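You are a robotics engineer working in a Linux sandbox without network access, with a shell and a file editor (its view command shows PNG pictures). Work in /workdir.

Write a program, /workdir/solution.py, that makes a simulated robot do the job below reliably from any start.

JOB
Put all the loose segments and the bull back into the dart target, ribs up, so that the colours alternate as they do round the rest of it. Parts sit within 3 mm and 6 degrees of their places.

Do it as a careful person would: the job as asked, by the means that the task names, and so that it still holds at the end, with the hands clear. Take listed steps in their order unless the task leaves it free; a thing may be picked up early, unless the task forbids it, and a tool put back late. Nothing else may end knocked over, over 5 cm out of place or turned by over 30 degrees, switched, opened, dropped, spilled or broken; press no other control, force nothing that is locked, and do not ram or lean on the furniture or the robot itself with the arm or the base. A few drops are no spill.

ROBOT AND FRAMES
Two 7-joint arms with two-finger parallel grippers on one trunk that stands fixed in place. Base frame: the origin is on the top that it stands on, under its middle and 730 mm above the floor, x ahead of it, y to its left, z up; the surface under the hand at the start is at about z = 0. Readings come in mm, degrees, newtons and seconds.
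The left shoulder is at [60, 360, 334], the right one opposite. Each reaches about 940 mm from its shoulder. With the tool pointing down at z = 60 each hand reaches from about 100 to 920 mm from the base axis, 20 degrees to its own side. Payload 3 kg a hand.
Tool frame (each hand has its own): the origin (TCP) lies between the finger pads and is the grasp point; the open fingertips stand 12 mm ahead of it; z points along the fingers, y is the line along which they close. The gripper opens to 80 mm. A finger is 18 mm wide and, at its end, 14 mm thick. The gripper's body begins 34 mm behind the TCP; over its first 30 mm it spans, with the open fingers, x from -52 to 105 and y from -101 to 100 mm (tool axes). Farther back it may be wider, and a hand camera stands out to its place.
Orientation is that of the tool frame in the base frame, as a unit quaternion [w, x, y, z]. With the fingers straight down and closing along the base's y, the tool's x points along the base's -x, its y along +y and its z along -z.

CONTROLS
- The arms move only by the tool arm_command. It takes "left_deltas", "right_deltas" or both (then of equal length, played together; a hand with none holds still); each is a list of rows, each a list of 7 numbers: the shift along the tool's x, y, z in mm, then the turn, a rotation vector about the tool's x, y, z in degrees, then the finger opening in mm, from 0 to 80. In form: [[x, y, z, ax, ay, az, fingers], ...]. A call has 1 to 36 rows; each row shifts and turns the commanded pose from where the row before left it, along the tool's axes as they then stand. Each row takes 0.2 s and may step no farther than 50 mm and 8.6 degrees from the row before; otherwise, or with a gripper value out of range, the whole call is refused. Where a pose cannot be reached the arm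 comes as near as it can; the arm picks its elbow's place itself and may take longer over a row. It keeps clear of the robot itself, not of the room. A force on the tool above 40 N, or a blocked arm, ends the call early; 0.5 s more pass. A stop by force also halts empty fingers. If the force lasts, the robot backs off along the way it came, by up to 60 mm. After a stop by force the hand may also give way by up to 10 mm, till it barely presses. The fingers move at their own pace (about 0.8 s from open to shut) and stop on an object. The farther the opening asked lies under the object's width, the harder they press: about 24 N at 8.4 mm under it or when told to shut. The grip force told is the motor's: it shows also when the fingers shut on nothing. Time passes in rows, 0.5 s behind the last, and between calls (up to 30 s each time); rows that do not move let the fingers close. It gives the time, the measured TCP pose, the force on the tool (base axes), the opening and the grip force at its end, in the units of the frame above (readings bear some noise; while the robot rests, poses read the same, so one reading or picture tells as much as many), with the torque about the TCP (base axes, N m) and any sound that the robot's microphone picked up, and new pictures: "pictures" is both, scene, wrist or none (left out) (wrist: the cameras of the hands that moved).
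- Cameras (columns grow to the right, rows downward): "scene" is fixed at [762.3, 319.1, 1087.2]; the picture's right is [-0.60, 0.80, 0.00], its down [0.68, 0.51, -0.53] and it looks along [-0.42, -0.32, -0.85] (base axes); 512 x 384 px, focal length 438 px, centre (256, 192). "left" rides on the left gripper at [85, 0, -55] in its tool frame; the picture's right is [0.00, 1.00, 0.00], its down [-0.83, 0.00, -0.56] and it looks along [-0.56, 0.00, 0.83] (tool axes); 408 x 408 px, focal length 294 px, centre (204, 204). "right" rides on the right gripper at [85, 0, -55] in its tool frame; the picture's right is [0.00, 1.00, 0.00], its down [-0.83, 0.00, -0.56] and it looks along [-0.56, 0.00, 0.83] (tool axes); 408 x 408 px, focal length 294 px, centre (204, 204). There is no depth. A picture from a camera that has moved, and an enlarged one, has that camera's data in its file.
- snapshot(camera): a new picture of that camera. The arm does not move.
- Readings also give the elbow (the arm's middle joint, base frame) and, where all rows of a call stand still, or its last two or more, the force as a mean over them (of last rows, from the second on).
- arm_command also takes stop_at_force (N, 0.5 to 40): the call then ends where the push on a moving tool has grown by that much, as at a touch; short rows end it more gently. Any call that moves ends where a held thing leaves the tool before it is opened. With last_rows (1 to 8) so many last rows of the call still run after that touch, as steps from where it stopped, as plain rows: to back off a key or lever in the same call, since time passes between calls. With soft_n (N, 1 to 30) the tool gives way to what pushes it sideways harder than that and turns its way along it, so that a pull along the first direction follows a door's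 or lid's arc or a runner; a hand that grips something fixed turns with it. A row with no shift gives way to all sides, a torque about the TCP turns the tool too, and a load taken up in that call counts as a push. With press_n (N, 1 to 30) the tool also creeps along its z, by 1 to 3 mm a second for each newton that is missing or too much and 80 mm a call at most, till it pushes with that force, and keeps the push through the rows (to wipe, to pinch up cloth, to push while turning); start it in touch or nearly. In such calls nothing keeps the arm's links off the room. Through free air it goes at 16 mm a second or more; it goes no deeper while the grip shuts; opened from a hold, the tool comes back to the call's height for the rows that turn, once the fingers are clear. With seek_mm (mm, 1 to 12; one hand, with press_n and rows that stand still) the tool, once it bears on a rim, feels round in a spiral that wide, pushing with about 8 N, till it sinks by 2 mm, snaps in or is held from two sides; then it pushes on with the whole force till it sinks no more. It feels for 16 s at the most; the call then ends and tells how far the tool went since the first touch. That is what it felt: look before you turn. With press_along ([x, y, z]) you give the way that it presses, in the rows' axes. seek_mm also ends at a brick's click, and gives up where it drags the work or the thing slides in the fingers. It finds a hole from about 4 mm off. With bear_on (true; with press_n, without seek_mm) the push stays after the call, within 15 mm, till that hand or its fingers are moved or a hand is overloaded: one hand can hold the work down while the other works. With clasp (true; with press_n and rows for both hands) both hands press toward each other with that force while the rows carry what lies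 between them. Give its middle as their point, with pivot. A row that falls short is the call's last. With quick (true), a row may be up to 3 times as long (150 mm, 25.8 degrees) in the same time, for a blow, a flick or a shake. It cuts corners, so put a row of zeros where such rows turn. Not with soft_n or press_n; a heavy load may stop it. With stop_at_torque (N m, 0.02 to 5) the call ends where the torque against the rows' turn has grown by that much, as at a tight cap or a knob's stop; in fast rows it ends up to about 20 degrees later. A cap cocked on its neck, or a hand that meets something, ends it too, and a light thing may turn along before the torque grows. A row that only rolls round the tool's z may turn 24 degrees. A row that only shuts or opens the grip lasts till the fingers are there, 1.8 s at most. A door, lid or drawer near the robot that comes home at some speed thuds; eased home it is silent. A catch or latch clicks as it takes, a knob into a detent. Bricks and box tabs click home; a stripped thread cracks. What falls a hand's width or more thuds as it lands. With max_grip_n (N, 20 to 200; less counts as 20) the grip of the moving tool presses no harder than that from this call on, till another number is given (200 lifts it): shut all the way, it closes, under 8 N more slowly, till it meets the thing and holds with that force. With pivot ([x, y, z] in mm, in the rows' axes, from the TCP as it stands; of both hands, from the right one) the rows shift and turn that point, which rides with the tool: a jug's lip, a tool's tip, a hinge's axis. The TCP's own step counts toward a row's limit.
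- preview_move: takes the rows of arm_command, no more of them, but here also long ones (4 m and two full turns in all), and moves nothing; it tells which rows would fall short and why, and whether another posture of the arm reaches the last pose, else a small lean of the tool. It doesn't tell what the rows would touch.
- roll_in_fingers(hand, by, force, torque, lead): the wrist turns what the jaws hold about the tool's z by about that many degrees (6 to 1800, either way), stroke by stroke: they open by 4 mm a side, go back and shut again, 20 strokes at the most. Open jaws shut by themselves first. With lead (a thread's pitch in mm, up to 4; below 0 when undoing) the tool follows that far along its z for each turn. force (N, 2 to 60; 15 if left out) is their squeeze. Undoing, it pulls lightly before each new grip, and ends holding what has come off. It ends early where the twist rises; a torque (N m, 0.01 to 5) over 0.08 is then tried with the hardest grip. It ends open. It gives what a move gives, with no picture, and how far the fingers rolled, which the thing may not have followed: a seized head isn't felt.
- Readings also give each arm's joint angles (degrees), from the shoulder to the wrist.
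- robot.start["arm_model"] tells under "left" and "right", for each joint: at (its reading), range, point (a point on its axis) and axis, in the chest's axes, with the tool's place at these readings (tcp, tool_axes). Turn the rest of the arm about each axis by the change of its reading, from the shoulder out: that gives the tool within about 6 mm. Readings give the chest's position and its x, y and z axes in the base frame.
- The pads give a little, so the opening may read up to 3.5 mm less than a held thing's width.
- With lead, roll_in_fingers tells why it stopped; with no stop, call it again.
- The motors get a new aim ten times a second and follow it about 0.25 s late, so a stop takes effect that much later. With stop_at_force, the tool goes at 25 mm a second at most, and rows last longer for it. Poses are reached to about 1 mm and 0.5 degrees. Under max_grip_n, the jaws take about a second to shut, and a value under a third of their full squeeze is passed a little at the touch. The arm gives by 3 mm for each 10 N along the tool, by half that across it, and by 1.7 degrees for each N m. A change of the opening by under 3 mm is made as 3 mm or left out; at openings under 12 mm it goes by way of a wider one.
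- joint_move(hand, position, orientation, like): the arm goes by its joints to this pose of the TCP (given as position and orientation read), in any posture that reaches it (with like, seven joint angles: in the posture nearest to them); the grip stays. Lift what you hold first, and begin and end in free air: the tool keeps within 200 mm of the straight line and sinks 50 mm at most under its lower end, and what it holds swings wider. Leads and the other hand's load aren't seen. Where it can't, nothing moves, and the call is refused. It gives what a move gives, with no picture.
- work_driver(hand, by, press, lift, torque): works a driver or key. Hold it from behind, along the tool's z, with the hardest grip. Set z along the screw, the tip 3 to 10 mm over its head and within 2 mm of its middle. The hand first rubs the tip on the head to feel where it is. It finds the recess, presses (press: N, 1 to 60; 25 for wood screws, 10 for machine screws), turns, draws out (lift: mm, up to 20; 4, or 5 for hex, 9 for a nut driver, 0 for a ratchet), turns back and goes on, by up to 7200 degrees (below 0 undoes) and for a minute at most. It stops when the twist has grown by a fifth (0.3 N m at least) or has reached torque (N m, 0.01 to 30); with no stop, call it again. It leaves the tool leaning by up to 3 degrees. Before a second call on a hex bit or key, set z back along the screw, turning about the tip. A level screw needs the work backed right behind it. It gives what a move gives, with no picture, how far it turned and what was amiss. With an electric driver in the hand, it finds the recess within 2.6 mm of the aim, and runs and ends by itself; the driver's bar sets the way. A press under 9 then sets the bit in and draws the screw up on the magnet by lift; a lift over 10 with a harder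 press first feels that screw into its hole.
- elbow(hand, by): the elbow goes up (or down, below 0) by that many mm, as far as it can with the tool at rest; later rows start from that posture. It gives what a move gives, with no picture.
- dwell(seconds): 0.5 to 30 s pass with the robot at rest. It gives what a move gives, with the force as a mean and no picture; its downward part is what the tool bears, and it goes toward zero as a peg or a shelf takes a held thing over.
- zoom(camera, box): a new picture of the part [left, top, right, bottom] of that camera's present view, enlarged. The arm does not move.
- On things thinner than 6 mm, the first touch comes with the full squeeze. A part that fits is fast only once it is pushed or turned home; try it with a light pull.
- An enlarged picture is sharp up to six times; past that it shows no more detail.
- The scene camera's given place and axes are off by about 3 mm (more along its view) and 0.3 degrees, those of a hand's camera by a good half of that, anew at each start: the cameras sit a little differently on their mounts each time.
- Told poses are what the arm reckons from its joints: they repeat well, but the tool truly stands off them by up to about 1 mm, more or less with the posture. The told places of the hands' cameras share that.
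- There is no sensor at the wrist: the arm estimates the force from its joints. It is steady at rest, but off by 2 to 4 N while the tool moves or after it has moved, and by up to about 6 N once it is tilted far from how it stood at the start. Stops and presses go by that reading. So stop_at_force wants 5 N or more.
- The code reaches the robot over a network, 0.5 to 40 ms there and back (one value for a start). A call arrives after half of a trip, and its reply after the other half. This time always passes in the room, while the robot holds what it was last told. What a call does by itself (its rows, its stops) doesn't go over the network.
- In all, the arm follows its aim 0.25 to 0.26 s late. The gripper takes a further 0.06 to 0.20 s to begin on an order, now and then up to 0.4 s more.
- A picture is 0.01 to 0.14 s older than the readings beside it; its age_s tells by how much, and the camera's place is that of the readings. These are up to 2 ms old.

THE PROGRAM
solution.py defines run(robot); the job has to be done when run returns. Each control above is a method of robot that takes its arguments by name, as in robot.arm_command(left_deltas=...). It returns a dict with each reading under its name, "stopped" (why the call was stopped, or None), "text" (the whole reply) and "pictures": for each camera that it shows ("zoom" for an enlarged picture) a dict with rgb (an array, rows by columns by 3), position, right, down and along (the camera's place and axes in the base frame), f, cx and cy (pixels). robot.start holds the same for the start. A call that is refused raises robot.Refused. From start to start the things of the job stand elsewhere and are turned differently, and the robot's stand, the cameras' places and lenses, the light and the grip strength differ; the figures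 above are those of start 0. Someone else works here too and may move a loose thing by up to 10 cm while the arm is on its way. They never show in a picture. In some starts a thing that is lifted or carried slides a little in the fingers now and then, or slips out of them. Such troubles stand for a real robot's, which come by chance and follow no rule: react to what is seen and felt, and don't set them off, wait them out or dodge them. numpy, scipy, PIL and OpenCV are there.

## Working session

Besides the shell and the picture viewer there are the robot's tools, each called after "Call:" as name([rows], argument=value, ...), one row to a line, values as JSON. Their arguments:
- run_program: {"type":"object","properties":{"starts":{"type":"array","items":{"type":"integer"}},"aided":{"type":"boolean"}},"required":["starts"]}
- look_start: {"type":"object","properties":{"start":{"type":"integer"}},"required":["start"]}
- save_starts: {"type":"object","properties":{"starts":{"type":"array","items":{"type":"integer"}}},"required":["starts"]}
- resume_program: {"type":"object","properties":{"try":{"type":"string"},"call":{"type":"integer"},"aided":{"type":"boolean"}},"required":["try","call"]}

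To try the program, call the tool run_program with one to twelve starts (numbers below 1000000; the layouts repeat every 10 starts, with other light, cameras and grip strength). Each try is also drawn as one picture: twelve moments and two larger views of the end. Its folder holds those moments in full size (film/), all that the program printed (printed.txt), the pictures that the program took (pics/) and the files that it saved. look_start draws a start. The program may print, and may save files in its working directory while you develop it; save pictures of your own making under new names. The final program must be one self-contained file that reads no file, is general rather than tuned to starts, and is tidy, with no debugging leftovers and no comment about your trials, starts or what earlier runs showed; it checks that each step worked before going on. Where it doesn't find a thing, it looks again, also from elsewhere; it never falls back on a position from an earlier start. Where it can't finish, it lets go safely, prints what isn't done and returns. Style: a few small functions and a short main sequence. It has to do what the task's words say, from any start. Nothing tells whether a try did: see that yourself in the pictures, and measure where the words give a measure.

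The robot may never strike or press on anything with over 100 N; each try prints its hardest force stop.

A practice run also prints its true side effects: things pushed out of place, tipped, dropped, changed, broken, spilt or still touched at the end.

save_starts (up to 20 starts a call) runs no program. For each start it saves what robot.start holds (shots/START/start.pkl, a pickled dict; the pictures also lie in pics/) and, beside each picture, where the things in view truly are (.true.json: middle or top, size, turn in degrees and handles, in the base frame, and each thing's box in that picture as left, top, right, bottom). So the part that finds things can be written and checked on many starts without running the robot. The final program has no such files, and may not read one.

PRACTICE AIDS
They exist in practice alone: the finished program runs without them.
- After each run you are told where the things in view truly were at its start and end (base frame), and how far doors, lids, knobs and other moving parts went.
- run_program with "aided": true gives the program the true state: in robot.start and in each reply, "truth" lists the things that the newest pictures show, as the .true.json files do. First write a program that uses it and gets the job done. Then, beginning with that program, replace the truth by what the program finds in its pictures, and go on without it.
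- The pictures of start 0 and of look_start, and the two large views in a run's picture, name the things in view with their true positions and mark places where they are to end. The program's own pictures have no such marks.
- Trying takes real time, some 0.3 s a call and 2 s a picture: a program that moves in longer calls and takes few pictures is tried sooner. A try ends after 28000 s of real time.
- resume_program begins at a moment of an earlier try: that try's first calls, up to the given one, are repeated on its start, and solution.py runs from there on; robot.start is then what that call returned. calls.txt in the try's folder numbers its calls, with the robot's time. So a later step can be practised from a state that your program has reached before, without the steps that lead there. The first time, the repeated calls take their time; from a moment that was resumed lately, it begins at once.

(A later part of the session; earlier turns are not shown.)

```bash
cd /workdir; ls; ls src dev runs; wc -l src/*; cat src/a_base.py src/b_chain.py
```

```text
dev
lib0.py
lib1.py
mont.py
montage.py
pics
runs
shots
solution.py
src
start0
dev:
boardfit.py
boardfit2.py
coarse.py
common.py
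kin.py
overlay.py
pole.py
pole2.py
probe.py
reach.py
reach2.py
shape.py
survey.py
t.py

runs:
002_start1
003_start0
004_start0
005_start1
006_start0
007_start0
008_start0
009_start0
010_start0
011_start10
011_start11
011_start12
011_start13
011_start14
011_start15
011_start16
011_start17
011_start18
011_start19

src:
a_base.py
b_chain.py
c_arm.py
d_shapes.py
e_vision.py
   67 src/a_base.py
  103 src/b_chain.py
  154 src/c_arm.py
  115 src/d_shapes.py
  202 src/e_vision.py
  641 total
"""Puts the loose segments and the bull back into the dart target.

Lengths are in mm and angles in degrees. A pose is a 4 x 4 matrix, in the base frame unless said otherwise.
"""
from dataclasses import dataclass, field

import cv2
import numpy as np
from numpy.linalg import inv, norm
from scipy.ndimage import map_coordinates
from scipy.signal import fftconvolve
from scipy.spatial.transform import Rotation


# ---------------------------------------------------------------- poses

def shift(x=0.0, y=0.0, z=0.0):
    pose = np.eye(4)
    pose[:3, 3] = x, y, z
    return pose


def turn(x=0.0, y=0.0, z=0.0):
    """The pose that turns by this rotation vector."""
    pose = np.eye(4)
    pose[:3, :3] = cv2.Rodrigues(np.radians([x, y, z]))[0]
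    return pose


def turn_of(pose):
    return Rotation.from_matrix(pose[..., :3, :3]).as_rotvec(degrees=True)


def heading(pose):
    return np.degrees(np.arctan2(pose[..., 1, 0], pose[..., 0, 0]))


def standing(x, y, z, yaw):
    return shift(x, y, z) @ turn(z=yaw)


def pointing_down(yaw, lean):
    """A tool that points down, with its camera toward yaw, and leans its fingers that way."""
    return turn(z=yaw) @ turn(x=180) @ turn(y=lean)


def moved(pose, points):
    return points @ np.swapaxes(pose[..., :3, :3], -1, -2) + pose[..., None, :3, 3]


def unit(vectors):
    return vectors / (norm(vectors, axis=-1, keepdims=True) + 1e-12)


def apart(a, b):
    """The level distance between two poses."""
    return norm(a[:2, 3] - b[:2, 3])


def gap(a, b):
    """The least distance between two sets of balls (x, y, z, radius)."""
    b = np.swapaxes(b, -1, -2)
    p, q = a[..., :3], b[..., :3, :]
    squares = (p * p).sum(-1, keepdims=True) + (q * q).sum(-2, keepdims=True) - 2 * p @ q
    return (np.sqrt(abs(squares)) - a[..., 3:] - b[..., 3:, :]).min((-1, -2))


# ---------------------------------------------------------------- the robot's shape

# Balls (x, y, z, radius) round a hand in the tool's frame, round an arm's foot, and round the pole between the arms.
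HAND = np.array([(0, y, -60, 29) for y in (-75, -38, 0, 38, 75)] + [(0, y, -88, 30) for y in (-75, -38, 38, 75)]
                + [(x, y, z, 3) for x in (-30, 30) for y in (-101, 101) for z in (-34, -100)]
                + [(-52, y, z, 2) for y in (-20, 20) for z in (-40, -75)] + [(0, y, 3, 4) for y in (-47, 47)]
                + [(88, 0, -58, 22), (55, 0, -75, 14), (-38, 0, -50, 20), (-38, 0, -68, 20)]
                + [(0, y, -125, 28) for y in (-68, 68)] + [(0, 0, -z, 48) for z in (120, 160, 200, 245)], float)
FOOT = np.array([(0, 0, 10, 74), (0, 0, 50, 68), (0, 0, 95, 62), (-60, 0, 75, 58)]
                + [(0, 0, z, 57) for z in (140, 185, 230, 280, 334)]
                + [(x, y, 25, 55) for x in (-50, -100) for y in (-42, 42)], float)
POLE = np.array([(0, 0, 15, 70), (0, 0, 45, 68)] + [(x, 0, 105, 33) for x in (-80, -45, -10, 25, 60)]
                + [(16 - 0.2 * z, 0, z, 23) for z in range(150, 900, 30)], float)
FROM_ARMS, FROM_POLE = 41, 9
ROOM = np.array([(-330, -830), (900, 900)])      # the arms keep between these corners
# Points on the side of the gripper's body and camera that may come near the table, in the tool's frame.
UNDERSIDE = np.array([(x, y, z) for x in (-24, 24) for y in range(-100, 101, 10) for z in (-34, -50, -65)]
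                     + [(x, y, z) for x, near in ((-52, -34), (70, -36), (105, -43)) for y in (-20, -7, 7, 20)
                        for z in (near, near - 15, near - 30)], float)
CAMERA, SIGHT = np.array([85, 0, -55]), unit(np.array([-0.56, 0, 0.83]))


class Chain:
    """An arm's kinematics, and its shape as balls. Joint angles come in rows, one for each posture."""

    def __init__(self, start, name):
        model, chest = start["arm_model"][name], np.array(start["chest position"])
        self.at, self.limits = np.array(model["at"]), np.array(model["range"]).T
        self.limits[0, 3] = 30                     # the elbow is straight there
        self.points, self.axes = np.array(model["point"]) + chest, unit(np.array(model["axis"]))
        self.tool = shift(*(model["tcp"] + chest))
        self.tool[:3, :3] = Rotation.from_matrix(np.transpose(model["tool_axes"])).as_matrix()
        self.shoulder, self.mirror = self.points[0], self.axes[0, 2]
        self.foot = FOOT + [*self.shoulder[:2], 0, 0]

    def forward(self, q):
        """The tool's poses, and each joint's point and axis."""
        angles = np.radians(np.atleast_2d(q) - self.at)[..., None, None]
        cross = np.cross(np.eye(3), self.axes[:, None])
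        steps = np.tile(np.eye(4), (len(angles), 7, 1, 1))
        steps[..., :3, :3] += np.sin(angles) * cross + (1 - np.cos(angles)) * (cross @ cross)
        steps[..., :3, 3:] = (np.eye(3) - steps[..., :3, :3]) @ self.points[..., None]
        for joint in range(1, 7):
            steps[:, joint] = steps[:, joint - 1] @ steps[:, joint]
        axes = (steps[..., :3, :3] @ self.axes[..., None])[..., 0]
        return steps[:, -1] @ self.tool, moved(steps, self.points[:, None])[:, :, 0], axes

    def inverse(self, poses, q):
        """The postures near q that reach the poses, and whether they do."""
        for _ in range(25):
            tool, points, axes = self.forward(q)
            miss = np.c_[(poses - tool)[..., :3, 3] / 300, np.radians(turn_of(poses @ inv(tool)))]
            rates = np.concatenate([np.cross(axes, tool[:, None, :3, 3] - points) / 300, axes], 2)
            square = np.swapaxes(rates, 1, 2) @ rates + 1e-3 * np.eye(6)
            step = np.degrees(rates @ np.linalg.solve(square, miss[..., None]))[..., 0]
            q = np.clip(q + step / np.maximum(1, abs(step).max(1, keepdims=True) / 25), *self.limits)
            if abs(step).max() < 0.01:
                break
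        return q, norm(miss, axis=1) < 0.003

    def guesses(self, poses, swing):
        """Rough postures for the poses, with the elbow swung out by that much."""
        wrist = poses[:, :3, 3] - 240 * poses[:, :3, 2] - self.shoulder
        q = np.tile([0.0, 10, swing, 130, 0, 40, 0], (len(poses), 1))
        q[:, 0] = self.mirror * np.degrees(np.arctan2(wrist[:, 1], wrist[:, 0])) - swing
        tool, _, axes = self.forward(q)
        roll, middle = np.sign(axes[:, 6, 2]) * (heading(poses) - heading(tool)), self.limits[:, 6].mean()
        q[:, 6] = (roll - middle + 180) % 360 - 180 + middle
        return q

    def balls(self, q):
        """The balls round the upper arm, the elbow and forearm, the wrist, and the hand."""
        tool, points, axes = self.forward(q)
        shoulder, upper, elbow, wrist = np.swapaxes(points[:, 1:5], 0, 1)
        ahead, side = axes[:, 4] * self.mirror, axes[:, 5] * self.mirror
        links = ([(shoulder + k * axes[:, 1], 58) for k in (-72, 72)]
                 + [(shoulder + k * (upper - shoulder), 58) for k in (0.2, 0.4, 0.6)],
                 [(shoulder + 0.8 * (upper - shoulder), 58)] + [(elbow + k * axes[:, 3], 58) for k in (-55, 55)]
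                 + [(wrist - back * ahead + out * side, radius) for back, out, radius in
                    ((330, 0, 58), (270, 0, 58), (215, 20, 50), (160, 60, 36), (110, 75, 34), (60, 80, 38))],
                 [(wrist + 78 * side, 52), (wrist, 54)],
                 zip(np.swapaxes(moved(tool, HAND[:, :3]), 0, 1), HAND[:, 3]))
        return [np.stack([np.c_[at, np.full(len(at), radius)] for at, radius in link], 1) for link in links]

    def clearance(self, q, other):
        """The room to spare from the arm itself, the other arm's balls, the pole and the surroundings."""
        upper, fore, wrist, hand = self.balls(q)
        far = np.concatenate([wrist, hand], 1)
        outer = np.concatenate([fore, far], 1)
        whole = np.concatenate([upper, outer], 1)
        inside = np.minimum(whole[..., :2] - ROOM[0], ROOM[1] - whole[..., :2]) - whole[..., 3:]
        return np.min([gap(whole, other) - FROM_ARMS, gap(outer, self.foot) - FROM_ARMS, gap(whole, POLE) - FROM_POLE,
                       gap(far, upper) - FROM_ARMS, gap(hand[:, :-4], fore) - 10, inside.min((1, 2)),
                       (fore[..., 2] - fore[..., 3]).min(1) - 60, (wrist[..., 2] - wrist[..., 3]).min(1) - 60], 0)

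    def strain(self, q, other):
        """How awkward the postures are; infinite where they are of no use."""
        slack = np.minimum(q - self.limits[0], self.limits[1] - q)
        room = self.clearance(q, other)
        strain = ((np.clip(25 - slack, 0, None) / 12) ** 2).sum(1) + (np.clip(25 - room, 0, None) / 12) ** 2
        return np.where((slack.min(1) > 5.5) & (room > 0), strain + ((q[:, [2, 4]] / 70) ** 2).sum(1), np.inf)
```

```bash
cd /workdir; cat src/c_arm.py src/d_shapes.py
```

```text
# ---------------------------------------------------------------- moving an arm

PARKED = np.array([28.0, -55, -45, 135, -35, 90, 20])
OVER_ALL = 42                                      # nothing on the table or the board stands as high as this


class Trouble(Exception):
    """A step didn't work."""


def finger_points(opening):
    """Points round the ends of both fingers, in the tool's frame."""
    return np.array([(x, side * (opening / 2 + y), z) for x in (-9, 0, 9) for side in (-1, 1) for y in (0, 7, 14)
                     for z in (12, 0)])


class Arm(Chain):
    """An arm of the robot. `aim` is its commanded pose, `pose` the measured one."""

    def __init__(self, robot, name):
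        super().__init__(robot.start, name)
        self.robot, self.name, self.other = robot, name, None
        self.random = np.random.default_rng(0)
        self.opening, self.load = 80, np.empty((0, 3))
        self.note(robot.start)
        self.aim = self.pose

    def note(self, reply):
        self.q, self.width = np.array(reply[self.name + "_joint angles"]), reply[self.name + "_grip_width"]
        self.pose = shift(*reply[self.name + "_position"])
        self.pose[:3, :3] = Rotation.from_quat(np.roll(reply[self.name + "_orientation"], -1)).as_matrix()

    def call(self, control, goal, **arguments):
        """Runs a control and tells whether the tool got to the goal."""
        try:
            reply = getattr(self.robot, control)(**arguments)
        except self.robot.Refused as refusal:
            raise Trouble(f"{control} was refused: {refusal}") from None
        self.note(reply)
        miss = inv(goal) @ self.pose
        arrived = not reply["stopped"] and norm(miss[:3, 3]) < 3 and norm(turn_of(miss)) < 2
        self.aim = goal if arrived else self.pose
        return arrived

    def slide(self, goal, opening=None, step=25, **options):
        """Moves the tool along a straight line."""
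        self.opening = self.opening if opening is None else opening
        way = inv(self.aim) @ goal
        count = min(36, int(max(norm(way[:3, 3]) / step, norm(turn_of(way)) / 6)) + 1)
        poses = [shift(*k * way[:3, 3]) @ turn(*k * turn_of(way)) for k in np.linspace(0, 1, count + 1)]
        steps = inv(poses[:-1]) @ poses[1:]
        rows = np.c_[steps[:, :3, 3], turn_of(steps), np.full(count, self.opening)].tolist()
        return self.call("arm_command", goal, **{self.name + "_deltas": rows}, **options)

    def touch(self, goal):
        """Moves slowly, and no farther than to a touch."""
        return self.slide(goal, step=3, stop_at_force=5)

    def grip(self, opening):
        self.slide(self.aim, opening)

    def body(self, q):
        return np.vstack([link[0] for link in self.balls(q)] + [self.foot])

    def postures(self, poses, lift=0):
        """For each pose the least strain to work there, and the posture for it `lift` higher up."""
        other, count = self.other.body(PARKED), len(poses)
        q = np.vstack([self.guesses(poses, swing) for swing in (0, -45, 45)])
        strain, poses = np.zeros(len(q)), np.tile(poses, (3, 1, 1))
        for height in sorted({0, lift}):
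            alive = np.isfinite(strain)
            if alive.any():
                q[alive], reached = self.inverse(shift(z=height) @ poses[alive], q[alive])
                strain[alive] = np.where(reached, np.maximum(strain[alive], self.strain(q[alive], other)), np.inf)
        best = strain.reshape(3, count).argmin(0) * count + np.arange(count)
        return strain[best], q[best]

    def levelled(self, q, ends, shares, rise=0):
        """The postures near q whose tool has the height and lean that lie at these shares between two poses."""
        tool = self.forward(q)[0]
        wanted = ends[0, 2] + shares[:, None] * (ends[1, 2] - ends[0, 2])
        up = unit(wanted[:, :3])
        axis = np.cross(up, tool[:, 2, :3])
        angle = np.arctan2(norm(axis, axis=1), (up * tool[:, 2, :3]).sum(1))
        tool[:, :3, :3] = tool[:, :3, :3] @ Rotation.from_rotvec(unit(axis) * angle[:, None]).as_matrix()
        tool[:, 2, 3] = wanted[:, 3] + rise
        return self.inverse(tool, q)[0]

    def leg(self, start, end):
        """Postures that lead from one posture to another without touching anything, or None."""
        ends, other = self.forward([start, end])[0], self.other.body(self.other.q)
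        points = np.vstack([UNDERSIDE, finger_points(self.opening), self.load])
        floor = min(OVER_ALL, moved(ends, points)[..., 2].min() - 3)
        least = min(0, self.clearance([start, end], other).min() - 1)
        for count in (1, 2, 3, 5):
            shares = np.linspace(0, 1, count + 1)
            stops = self.levelled(start + shares[:, None] * (end - start), ends, shares)
            stops[0], stops[-1] = start, end
            q = np.vstack([np.linspace(a, b, int(abs(b - a).max() / 4) + 3) for a, b in zip(stops, stops[1:])])
            tool = self.forward(q)[0]
            steady = tool[:, 2, 3].max() < ends[:, 2, 3].max() + 15 and (tool[:, 2, :3] @ ends[0, 2, :3]).min() > 0.99
            if (moved(tool, points)[..., 2].min() > floor and (steady or not len(self.load))
                    and self.clearance(q, other).min() > least):
                return list(stops[1:])
        return None

    def route(self, goal):
        """The direct way to a posture or, failing that, one by way of a posture farther and farther off it."""
        direct, ends = self.leg(self.q, goal), self.forward([self.q, goal])[0]
        if direct:
            return direct
        for spread in np.linspace(8, 60, 120):
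            middle = np.clip((self.q + goal) / 2 + self.random.normal(0, spread, (1, 7)), *self.limits)
            middle = self.levelled(middle, ends, np.array([0.5]), self.random.uniform(0, 4 * spread))
            if np.isfinite(self.strain(middle, self.other.body(self.other.q))[0]):
                first = self.leg(self.q, middle[0])
                second = first and self.leg(middle[0], goal)
                if second:
                    return first + second
        raise Trouble(f"the {self.name} arm finds no clear way")

    def travel(self, q, pose=None):
        """Goes to a posture by the joints, after parking the other arm."""
        if q is not PARKED:
            self.other.park()
        held = self.width
        for stop in self.route(q):
            goal = pose if pose is not None and np.array_equal(stop, q) else self.forward(stop)[0][0]
            if not self.call("joint_move", goal, hand=self.name, position=goal[:3, 3].tolist(), like=stop.tolist(),
                             orientation=np.roll(Rotation.from_matrix(goal[:3, :3]).as_quat(), 1).tolist()):
                raise Trouble(f"the {self.name} arm was stopped on its way")
            if len(self.load) and self.width < held - 2:
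                return

    def park(self):
        if abs(self.q - PARKED).max() > 8:
            self.travel(PARKED)

    def view(self):
        return View(self.robot.snapshot(camera=self.name)["pictures"][self.name])

    def peer(self, point, distance, lean=34):
        """Takes a picture of a point from that far off. At a lean of 34 the camera looks straight down."""
        options = np.array([(yaw, lean + more) for yaw in range(0, 360, 30) for more in (0, -14, 14)])
        back = shift(*-(CAMERA + distance * SIGHT))
        poses = np.array([shift(*point) @ pointing_down(*option) @ back for option in options])
        strain, q = self.postures(poses)
        best = np.argmin(strain + abs(options[:, 1] - lean) / 7)
        if not np.isfinite(strain[best]):
            raise Trouble(f"the {self.name} camera can't get there")
        self.travel(q[best], poses[best])
        return self.view()


# ---------------------------------------------------------------- the board and its parts

SECTOR = 18
RIM, WALL_TOP, CELL_FLOOR, BODY, RIB_TOP = 224, 22, 8, 16, 26
ROUND_WALLS = ((9.5, 1.05), (23.1, 1.6), (106, 1), (124, 1), (179, 1), (197, 1))     # radius, half the thickness


def arc(radius, first, last, count):
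    angles = np.radians(np.linspace(first, last, count))
    return radius * np.c_[np.cos(angles), np.sin(angles)]


def box(x, y):
    return np.array([(x, -y), (x, y), (-x, y), (-x, -y)], float) / 2


def at_height(outline, z):
    return np.c_[outline, np.full(len(outline), z)]


def subdivided(outline, step=2.0):
    return np.vstack([np.linspace(a, b, int(norm(b - a) / step) + 1, endpoint=False)
                      for a, b in zip(outline, np.roll(outline, -1, 0))])


class Shape:
    """A kind of part, made of upright prisms. Its origin lies under the middle of the rib, and x points outward."""

    def __init__(self, name, prisms, seat=0.0, grips=()):
        self.name, self.seat, self.round = name, seat, not seat
        self.grips = grips or range(0, 360, 30)    # the tool's yaws at which the fingers fit between the ribs
        self.prisms = [(subdivided(outline), low, high) for outline, low, high in prisms]
        self.corners = [np.vstack([at_height(outline, low), at_height(outline, high)]) for outline, low, high in prisms]
        self.handle, self.height = prisms[-1][0], prisms[-1][2]
        self.middle = (np.vstack(self.corners).min(0) + np.vstack(self.corners).max(0)) / 2

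    def span(self, yaw):
        """How wide the rib is in this direction."""
        return np.ptp(self.handle @ arc(1, yaw, yaw, 1)[0])

    def edges(self, view, pose):
        """Points on the edges that the camera sees, the directions of these, and which points lie on the outline."""
        eye, found = moved(inv(pose), view.eye[None])[0], []
        for index, (outline, low, high) in enumerate(self.prisms):
            along = at_height(unit(np.roll(outline, -1, 0) - outline), 0)
            middles = (outline + np.roll(outline, -1, 0)) / 2
            facing = np.cross(eye - at_height(middles, 0), along)[:, 2] > 0
            sets = [(at_height(middles, z)[facing | seen], along[facing | seen], (facing != seen)[facing | seen])
                    for z, seen in ((low, eye[2] < low), (high, eye[2] > high))[index:]]
            limb = facing != np.roll(facing, 1)
            upright = limb | facing & ((along * np.roll(along, 1, 0)).sum(1) < 0.8)
            sets += [(at_height(outline[upright], z), np.tile([0, 0, 1.0], (upright.sum(), 1)), limb[upright])
                     for z in np.arange(low + 2, high - 1, 2)]
            points, directions, outer = (np.concatenate(column) for column in zip(*sets))
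            covered = np.zeros(len(points), bool)
            if len(self.prisms) > 1:
                covered = view.within(moved(pose, points), moved(pose, self.corners[1 - index]))
            hidden = covered & ((eye[2] > BODY) == (index == 0))
            found.append((points[~hidden], directions[~hidden], (outer & ~covered)[~hidden]))
        return [np.concatenate(column) for column in zip(*found)]


def segment(name, inner, outer, seat, rib, grips):
    outside, inside = (SECTOR / 2 - np.degrees(np.arcsin(1.55 / radius)) for radius in (outer, inner))
    body = np.vstack([arc(outer, -outside, outside, 7), arc(inner, inside, -inside, 5)]) - [seat, 0]
    return Shape(name, [(body, 0, BODY), (box(*rib), BODY, RIB_TOP)], seat, grips)


def cylinder(name, radius, height):
    return Shape(name, [(arc(radius, 0, 345, 24), 0, height)])


NARROW = segment("narrow segment", 25.3, 104.5, 76.5, (24, 8), (90, 270))
SHORT = segment("short ring segment", 107.5, 122.5, 115, (8, 20), (90, 270))
WIDE = segment("wide segment", 125.5, 177.5, 151.5, (24, 8), (0, 90, 180, 270))
LONG = segment("long ring segment", 180.5, 195.5, 188, (8, 20), (0, 90, 180, 270))
RING, PLUG, BLOCK = cylinder("bull ring", 20.9, 26), cylinder("bull plug", 7.8, 36), cylinder("block", 17, 22)
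SHAPES = {"yellow": (NARROW, WIDE), "black": (NARROW, WIDE), "green": (SHORT, LONG, RING), "red": (SHORT, LONG, PLUG)}


def wall_edges():
    """Points on both edges of the walls' tops, and directions that have the wall on their left."""
    points, directions = [], []
    for side in (1, -1):
        for radius, half in ROUND_WALLS:
            outward = at_height(arc(1, -5.5, 5.5, 1 + int(radius / 28)), 0)
            points.append(outward * (radius + side * half))
            directions.append(side * np.cross([0, 0, 1], outward))
        radii = np.r_[34:102:7, 112, 118, 130:176:7, 185, 191]
        points.append(moved(turn(z=SECTOR / 2), np.c_[radii, np.full(len(radii), -side), 0 * radii]))
        directions.append(np.tile(side * turn(z=SECTOR / 2)[:3, 0], (len(radii), 1)))
    turns = np.array([turn(z=angle) for angle in range(0, 360, SECTOR)])
    return (moved(turns, np.vstack(points)).reshape(-1, 3) + [0, 0, WALL_TOP],
            moved(turns, np.vstack(directions)).reshape(-1, 3))


WALLS = wall_edges()


@dataclass(eq=False)
class Thing:
    """A part or a block where it was last seen, or a cell and the part that belongs in it."""
    shape: Shape
    colour: str
    pose: np.ndarray
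    score: float = 0.0
    failed: list = field(default_factory=list)

    def __str__(self):
        return f"{self.colour} {self.shape.name} at {self.pose[0, 3]:.0f}, {self.pose[1, 3]:.0f}"

    def like(self, other):
        return self.shape is other.shape and self.colour == other.colour
```

```bash
cd /workdir; cat src/e_vision.py; cat dev/common.py dev/survey.py; cat solution.py | tail -60
```

```text
# ---------------------------------------------------------------- seeing

STEPS = np.array([shift(*step) for step in 0.1 * np.eye(3)] + [turn(*step) for step in 0.1 * np.eye(3)])


def sample(image, pixels):
    return cv2.remap(image, pixels.astype(np.float32), None, cv2.INTER_CUBIC)


def slopes(image):
    smooth = cv2.GaussianBlur(np.sqrt(image + 4), (0, 0), 0.6)
    return [np.gradient(smooth, axis=axis) for axis in (1, 0)]


class View:
    """A picture with its camera. `free` marks the pixels that the robot doesn't cover."""

    def __init__(self, picture):
        self.eye, self.f = np.array(picture["position"]), picture["f"]
        self.axes = Rotation.from_matrix([picture["right"], picture["down"], picture["along"]]).as_matrix()
        self.centre = np.array([picture["cx"], picture["cy"]]) - 0.5
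        rgb = picture["rgb"].astype(np.float32)
        grey = (rgb.max(2) < 1.6 * rgb.min(2)) & (rgb.sum(2) >= np.median(rgb.sum(2)))
        white = np.median(rgb[grey], 0) + 1 if grey.any() else np.ones(3, np.float32)
        self.rgb = rgb * (white.mean() / white)
        self.free = np.ones(rgb.shape[:2], np.uint8)
        self.slopes, self.wall_slopes = slopes(self.rgb), slopes(self.rgb.min(2))
        self.tints = self.find_tints()

    def find_tints(self):
        """How much each pixel looks like each colour: about 1 on such a part, 0 on the table."""
        smooth = cv2.GaussianBlur(self.rgb, (0, 0), 0.7)
        red, green, blue = np.moveaxis(smooth / (smooth.sum(2, keepdims=True) + 20), 2, 0)
        tints = {"red": (red - green - 1.5 * abs(green - blue)) / 0.3, "green": np.minimum(green - red, green - blue + 0.1) / 0.2,
                 "yellow": (np.minimum(red, green) - blue - 0.1) / 0.2,
                 "wood": np.minimum(np.minimum(red - green, green - blue), 0.3 - abs(green - blue)) / 0.1}
        tints = {colour: np.clip(tint, 0, 1) for colour, tint in tints.items()}
        light = smooth.max(2) + 5
        size = int(np.clip(90 * self.f / self.eye[2], 31, 201))
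        dark = np.log(cv2.morphologyEx(light, cv2.MORPH_CLOSE, np.ones((size, size))) / light)
        coloured = cv2.dilate(np.max([tints[colour] for colour in ("red", "green", "yellow")], 0), np.ones((3, 3)))
        return tints | {"black": np.clip(dark, 0, 1) * np.clip(1 - 2 * coloured, 0, 1)}

    def depth(self, points):
        return (points - self.eye) @ self.axes[2]

    def project(self, points):
        local = (points - self.eye) @ self.axes.T
        return self.centre + self.f * local[..., :2] / np.maximum(local[..., 2:], 1)

    def ground(self, pixel, z):
        """The point at height z that a pixel shows."""
        ray = np.r_[(pixel - self.centre) / self.f, 1] @ self.axes
        return self.eye + ray * (z - self.eye[2]) / min(ray[2], -1e-3)

    def paint(self, image, points, value, corner=(0, 0), grow=0):
        """Fills the part of an image that the hull of these points covers."""
        hull = cv2.convexHull(np.clip(16 * (self.project(points) - corner), -1e5, 1e5).astype(np.int32))
        cv2.fillConvexPoly(image, hull, value, shift=4)
        if grow:
            cv2.polylines(image, [hull], True, value, 2 * grow, shift=4)
        return image

    def lookup(self, mask, points):
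        pixels = self.project(points).astype(np.float32).reshape(1, -1, 2)
        return cv2.remap(mask, pixels, None, cv2.INTER_NEAREST).reshape(points.shape[:-1])

    def within(self, points, hull):
        return self.lookup(self.paint(np.zeros_like(self.free), hull, 1, grow=1), points) > 0

    def hide_fingers(self, tool, width):
        for side in (-1, 1):
            for rings in (((13, 11, -1.5, 16), (-11, 11, -1.5, 17)), ((-8, 12, 4, 18), (-45, 14, 12, 34))):
                corners = [(x, side * (width / 2 + y), z) for z, half, *ys in rings for x in (-half, half) for y in ys]
                self.paint(self.free, moved(tool, np.array(corners)), 0, grow=3)

    def hide_balls(self, balls):
        for ball, depth in zip(balls, self.depth(balls[:, :3])):
            if depth > ball[3] + 30:
                rim = arc(ball[3], 0, 330, 12) @ np.linalg.svd((ball[:3] - self.eye)[None])[2][1:]
                self.paint(self.free, ball[:3] + rim, 0)


def fit(view, edges, pose, spread, reach, walls=False):
    """Moves a model till its edges lie on those in the picture. Gives its pose and the share of its outline found.

    spread says how far the pose may be off along and about each of its axes, and reach how far to look, in mm.
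    """
    first, prior, score = pose, np.diag(1 / np.square(spread)), 0.0
    scale = view.f / max(view.depth(pose[:3, 3]), 100)
    for span in np.geomspace(max(reach * scale, 2), 1.5, 7):
        points, directions, outer = edges(view, pose)
        pixels = view.project(moved(pose, points))
        along = view.project(moved(pose, points + directions)) - pixels
        seen = (view.lookup(view.free, moved(pose, points)) > 0) & (norm(along, axis=1) > 0.2 * scale)
        if (seen & outer).sum() < 10:
            return pose, 0.0
        points, outer, pixels, across = points[seen], outer[seen], pixels[seen], unit(along[seen]) @ [[0, -1], [1, 0]]
        offsets = np.linspace(-span, span, 31)
        lines = pixels[:, None] + offsets[:, None] * across[:, None]
        du, dv = (np.atleast_3d(sample(image, lines)) for image in (view.wall_slopes if walls else view.slopes))
        change = du * across[:, :1, None] + dv * across[:, 1:, None]
        strength = np.clip(change[..., 0], 0, None) if walls else norm(change, axis=2)
        best = (strength * np.exp(-0.3 * (offsets / span) ** 2)).argmax(1)
        peak = strength[np.arange(len(best)), best]
        weight = np.clip(peak / 0.5, 0, 1) ** 2 * (best > 0) * (best < 30) * np.where(outer, 1, 0.4)
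        rates = ((view.project(moved(pose @ STEPS, points)) - pixels) * across).sum(2).T / 0.1
        drift, step = inv(first) @ pose, np.zeros(6)
        for _ in range(6):
            close = 1 / (1 + ((offsets[best] - rates @ step) / max(span / 3, 0.6)) ** 2)
            weighted = rates.T * weight * close
            step = np.linalg.solve(weighted @ rates + prior,
                                   weighted @ offsets[best] - prior @ np.r_[drift[:3, 3], turn_of(drift)])
        pose, score = pose @ shift(*step[:3]) @ turn(*step[3:]), (weight * close)[outer].mean()
    return pose, score


def rough_board(view):
    """The pose of the board, with x along a yellow sector, from the ten-fold pattern of its colours."""
    step = 3.0
    x, y = np.meshgrid(np.arange(-100, 900, step), np.arange(-900, 900, step), indexing="ij")
    pixels = view.project(np.stack([x, y, np.full_like(x, WALL_TOP)], -1))
    u, v = np.meshgrid(*[np.arange(-66, 67) * step] * 2, indexing="ij")
    radius, wave = np.hypot(u, v), np.exp(10j * np.arctan2(v, u))
    single = (abs(radius - 70) < 34) | (abs(radius - WIDE.seat) < 26)
    ring = (abs(radius - SHORT.seat) < 8) | (abs(radius - LONG.seat) < 8)
    match = (fftconvolve(sample(view.tints["yellow"], pixels), wave * single, "same")
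             + fftconvolve(sample(view.tints["green"] - view.tints["red"], pixels), wave * ring, "same"))
    best = np.unravel_index(abs(match).argmax(), match.shape)
    return standing(x[best], y[best], 0, np.angle(match[best], deg=True) / 10), abs(match[best])


def fit_board(view, pose, reach):
    edges = (*WALLS, np.ones(len(WALLS[0]), bool))
    return fit(view, lambda *_: edges, pose, (5, 5, 3, 0.3, 0.3, 2), reach, walls=True)


def best_match(view, colour, shape, poses, reach):
    """Of these poses the one whose silhouette matches the colour best, shifted by up to `reach`, and how well."""
    middles = moved(poses, shape.middle[None])[:, 0]
    scale = view.f / view.depth(middles[0])
    shrink, slack = min(1, 1 / scale), int(reach * scale) + 1
    half = int((norm(shape.corners[0] - shape.middle, axis=1).max() + 9) * scale)
    corner = np.round(view.project(middles[0])) - half
    window = np.stack(np.meshgrid(*[np.arange(-slack, 2 * half + slack)] * 2), -1) + corner

    def outlines(image):
        image = cv2.resize(image.astype(np.float32), None, fx=shrink, fy=shrink, interpolation=cv2.INTER_AREA)
        return cv2.GaussianBlur(image, (0, 0), 1) - 0.9 * cv2.GaussianBlur(image, (0, 0), 4)

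    free = sample(view.free, window)
    patch, best = outlines(sample(view.tints[colour], window) * free), (-1.0, poses[0])
    for pose, middle in zip(poses, middles):
        silhouette = np.zeros((2 * half, 2 * half), np.uint8)
        for corners in shape.corners:
            view.paint(silhouette, moved(pose, corners), 1, corner)
        silhouette *= free[slack:-slack, slack:-slack]
        _, score, _, at = cv2.minMaxLoc(cv2.matchTemplate(patch, outlines(silhouette), cv2.TM_CCORR_NORMED))
        if score > best[0] and silhouette.any():
            found = view.ground(view.project(middle) + np.array(at) / shrink - slack, middle[2])
            best = score, shift(*found - middle) @ pose
    return best


def identify(view, colour, pixel):
    """The part on the table that explains the blob at this pixel best."""
    guesses = []
    for shape in SHAPES[colour]:
        x, y, _ = view.ground(pixel, shape.middle[2])
        poses = np.array([standing(x, y, 0, yaw) @ shift(*-shape.middle[:2]) for yaw in range(0, 360, 360 if shape.round else 10)])
        guesses.append((*best_match(view, colour, shape, poses, 12), shape))
    match, pose, shape = max(guesses, key=lambda guess: guess[0])
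    flips = [pose, pose @ turn(z=180)] if shape in (SHORT, LONG) else [pose]
    pose, found = max((fit(view, shape.edges, flip, (4, 4, 1, 0.3, 0.3, 8), 3) for flip in flips), key=lambda f: f[1])
    return Thing(shape, colour, pose, match * found, [match, found])


def blobs(view, colour, mask, z):
    """The middles of the patches of a colour that are about as large as a part."""
    patches = cv2.morphologyEx(((view.tints[colour] > 0.55) & mask).astype(np.uint8), cv2.MORPH_OPEN, np.ones((3, 3)))
    _, _, stats, middles = cv2.connectedComponentsWithStats(patches)
    for area, middle in zip(stats[1:, cv2.CC_STAT_AREA], middles[1:]):
        depth = view.depth(view.ground(middle, z))
        if depth < 800 and 100 < area * (depth / view.f) ** 2 < 6000:
            yield middle


def things_on_table(view, board):
    """The loose parts that a view shows whole, and the blocks round the board."""
    free = view.free.copy()
    view.paint(view.free, moved(board, np.vstack([at_height(arc(RIM, 0, 355, 72), z) for z in (0, WALL_TOP)])), 0, grow=2)
    things = [Thing(BLOCK, "wood", shift(*view.ground(pixel, 18)[:2]), 1) for pixel in blobs(view, "wood", view.free > 0, 18)]
    things = [block for block in things if apart(block.pose, board) < RIM + 25]
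    for colour in SHAPES:
        for pixel in blobs(view, colour, view.free > 0, 13):
            part = identify(view, colour, pixel)
            if view.lookup(free, moved(part.pose, np.vstack(part.shape.corners))).mean() > 0.9:
                things.append(part)
    view.free = free
    return things


import pickle,json,glob,time,sys,os
exec(''.join(open(f).read() for f in sorted(glob.glob('src/*.py'))))
np.set_printoptions(precision=2,suppress=True,linewidth=200)
def truth(L):
    out={}
    for s in (L%10,L%10+10):
        for f in glob.glob(f'shots/{s}/pics/*.true.json'):
            for t in json.load(open(f))['things']: out[tuple(np.round(np.array(t['centre'][:2])/8))]=t
    return list(out.values())
def draw(view,items,scale=1):
    im=cv2.resize(np.clip(view.rgb*(150/max(60,np.percentile(view.rgb,85))),0,255).astype(np.uint8),None,fx=scale,fy=scale,interpolation=cv2.INTER_CUBIC)
    for pts,col in items:
        for u in view.project(pts[view.lookup(view.free,pts)>0]): cv2.circle(im,tuple(np.round((u+.5)*scale-.5).astype(int).tolist()),0 if scale<2 else 1,col,-1)
    return im
def sheet(ims,n,name='pics/a.png'):
    ims=list(ims)
    while len(ims)%n: ims.append(ims[0]*0)
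    cv2.imwrite(name,np.vstack([np.hstack(ims[i:i+n]) for i in range(0,len(ims),n)])[...,::-1])
exec(open('dev/common.py').read())
good=[];bad=[]
for s in map(int,sys.argv[1:]):
    P=pickle.load(open(f'runs/011_start{s}/survey.pkl','rb')); d=pickle.load(open(f'shots/{s}/start.pkl','rb'))
    ch={h:Chain(d,h) for h in('left','right')}; T=truth(s); t0=time.time()
    B,m=rough_board(View(P.pop('scene')[0])); views={}
    for k,(p,ql,qr) in P.items():
        v=View(p); h='left' if k[1]>0 else 'right'; v.hide_fingers(ch[h].forward(ql if h=='left' else qr)[0][0],80)
        v.hide_balls(np.vstack([ch['left'].foot,ch['right'].foot,POLE])); views[k]=v
    v=views[460,170 if B[1,3]>0 else -170]; B1,m1=rough_board(v); B2,sc=fit_board(v,B1,4)
    print(s,B[:2,3],round(m),B1[:2,3],round(m1),B2[:3,3],turn_of(B2),round(sc,2)); ims=[]; seen={}; extra=[]
    for k,v in views.items():
        th=things_on_table(v,B2)
        for t in th:
            c=moved(t.pose,t.shape.middle[None])[0]; g=min(T,key=lambda g:norm(c[:2]-g['centre'][:2])); e=norm(c[:2]-g['centre'][:2])
            if t.shape is BLOCK: extra.append('B%d/%d'%(heading(turn(z=np.degrees(np.arctan2(*(c-B2[:3,3])[1::-1])))),apart(t.pose,B2)))
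            elif e<12 and g['name']==t.shape.name:
                dy=(heading(t.pose)-g['yaw']-90+180)%360-180; seen.setdefault(id(g),[]).append((t.score,e,0 if t.shape.round else dy,t.colour,*t.failed))
            else: extra.append('%s %s %.2f %.2f%s'%(t.colour,t.shape.name.split()[-1 if t.shape.round else 0],*t.failed,'!!' if e<12 else '')) if t.score>.15 else None
        ims.append(draw(v,[(moved(t.pose,t.shape.edges(v,t.pose)[0]),(255,0,255)) for t in th]))
    b=[max(x) for x in seen.values()]
    print('  found',len(b),'min score %.2f'%min(x[0] for x in b),'max e %.1f'%max(x[1] for x in b),'yaw errs',sorted(int(abs(x[2])) for x in b)[-3:],'worst',np.array(min(min(x) for x in seen.values())[4:]),'%.1fs'%(time.time()-t0))
    print('  ',sorted(set(x for x in extra if x[0]=='B'))[:0],[x for x in extra if x[0]!='B'],[ (g['name'],g['centre']) for g in T if id(g) not in seen and min(norm(np.subtract(g['centre'],h['centre'])) if id(h) in seen else 99 for h in T)>5],len([x for x in extra if x[0]=='B']))
sheet(ims,4)
        if direct:
            return direct
        for spread in np.linspace(8, 60, 120):
            middle = np.clip((self.q + goal) / 2 + self.random.normal(0, spread, (1, 7)), *self.limits)
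            middle = self.levelled(middle, ends, np.array([0.5]), self.random.uniform(0, 4 * spread))
            if np.isfinite(self.strain(middle, self.other.body(self.other.q))[0]):
                first = self.leg(self.q, middle[0])
                second = first and self.leg(middle[0], goal)
                if second:
                    return first + second
        raise Trouble(f"the {self.name} arm finds no clear way")

    def travel(self, q, pose=None):
        """Goes to a posture by the joints, after parking the other arm."""
        if q is not PARKED:
            self.other.park()
        held = self.width
        for stop in self.route(q):
            goal = pose if pose is not None and np.array_equal(stop, q) else self.forward(stop)[0][0]
            if not self.call("joint_move", goal, hand=self.name, position=goal[:3, 3].tolist(), like=stop.tolist(),
                             orientation=np.roll(Rotation.from_matrix(goal[:3, :3]).as_quat(), 1).tolist()):
                raise Trouble(f"the {self.name} arm was stopped on its way")
            if len(self.load) and self.width < held - 2:
                return

    def park(self):
        if abs(self.q - PARKED).max() > 8:
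            self.travel(PARKED)

    def view(self):
        return View(self.robot.snapshot(camera=self.name)["pictures"][self.name])

    def peer(self, point, distance, lean=34):
        """Takes a picture of a point from that far off. At a lean of 34 the camera looks straight down."""
        options = np.array([(yaw, lean + more) for yaw in range(0, 360, 30) for more in (0, -14, 14)])
        back = shift(*-(CAMERA + distance * SIGHT))
        poses = np.array([shift(*point) @ pointing_down(*option) @ back for option in options])
        strain, q = self.postures(poses)
        best = np.argmin(strain + abs(options[:, 1] - lean) / 7)
        if not np.isfinite(strain[best]):
            raise Trouble(f"the {self.name} camera can't get there")
        self.travel(q[best], poses[best])
        return self.view()


import pickle,time
np.set_printoptions(precision=0,suppress=True,linewidth=200)
def View(p): return p
def run(robot):
    L,R=Arm(robot,'left'),Arm(robot,'right'); L.other,R.other=R,L
    for a in sorted((L,R),key=lambda a:abs(a.pose[1,3])): a.park()
    P={'scene':(robot.snapshot(camera='scene')['pictures']['scene'],L.q,R.q)}
    for a,s in ((L,1),(R,-1)):
        for x,y in ((150,580),(460,540),(460,170),(150,150)):
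            t=time.time()
            try: v=a.peer([x,y*s,0],430)
            except Trouble as e: print(x,y,e); continue
            P[x,y*s]=(v,L.q,R.q); print(a.name,x,y,a.q,v['position'],round(time.time()-t,1))
    R.park()
    pickle.dump(P,open('survey.pkl','wb'))
```

```bash
cd /workdir; python dev/survey.py 10 15
```

```text
10 [ 398. -201.] 1831 [ 398. -192.] 3582 [ 397.85 -192.21   -0.73] [-0.03  0.21  8.98] 0.56
  found 16 min score 0.29 max e 8.1 yaw errs [1, 95, 100] worst [0.63 0.37] 7.2s
   [] ['yellow narrow 0.45 0.50', 'yellow wide 0.64 0.41', 'black narrow 0.45 0.40', 'black narrow 0.62 0.42', 'black narrow 0.58 0.39', 'black narrow 0.51 0.50', 'black narrow 0.53 0.49', 'black narrow 0.61 0.42', 'black narrow 0.45 0.46', 'red plug 0.90 0.81', 'yellow narrow 0.38 0.41', 'red plug 0.94 0.88', 'yellow narrow 0.39 0.41', 'red plug 0.95 0.88', 'green ring 0.82 0.82', 'black narrow 0.46 0.35', 'black narrow 0.68 0.50', 'black narrow 0.50 0.44', 'green short 0.68 0.70', 'red plug 0.94 0.61!!'] [] 11
15 [347. 156.] 3266 [350. 159.] 3699 [351.13 160.13   1.43] [-0.06  0.1   8.95] 0.71
  found 16 min score 0.34 max e 4.3 yaw errs [1, 2, 3] worst [0.61 0.55] 6.5s
   [] ['red plug 0.94 0.90', 'black narrow 0.46 0.38', 'black narrow 0.54 0.47', 'red plug 0.92 0.75', 'black narrow 0.54 0.40', 'black narrow 0.44 0.50', 'black narrow 0.43 0.42', 'green ring 0.82 0.76', 'black narrow 0.48 0.46', 'black narrow 0.38 0.42', 'black narrow 0.44 0.51', 'black narrow 0.42 0.51', 'black narrow 0.51 0.37', 'black narrow 0.61 0.49', 'green ring 0.93 0.83', 'black narrow 0.46 0.36', 'black narrow 0.56 0.41', 'green ring 0.85 0.91'] [] 9
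```

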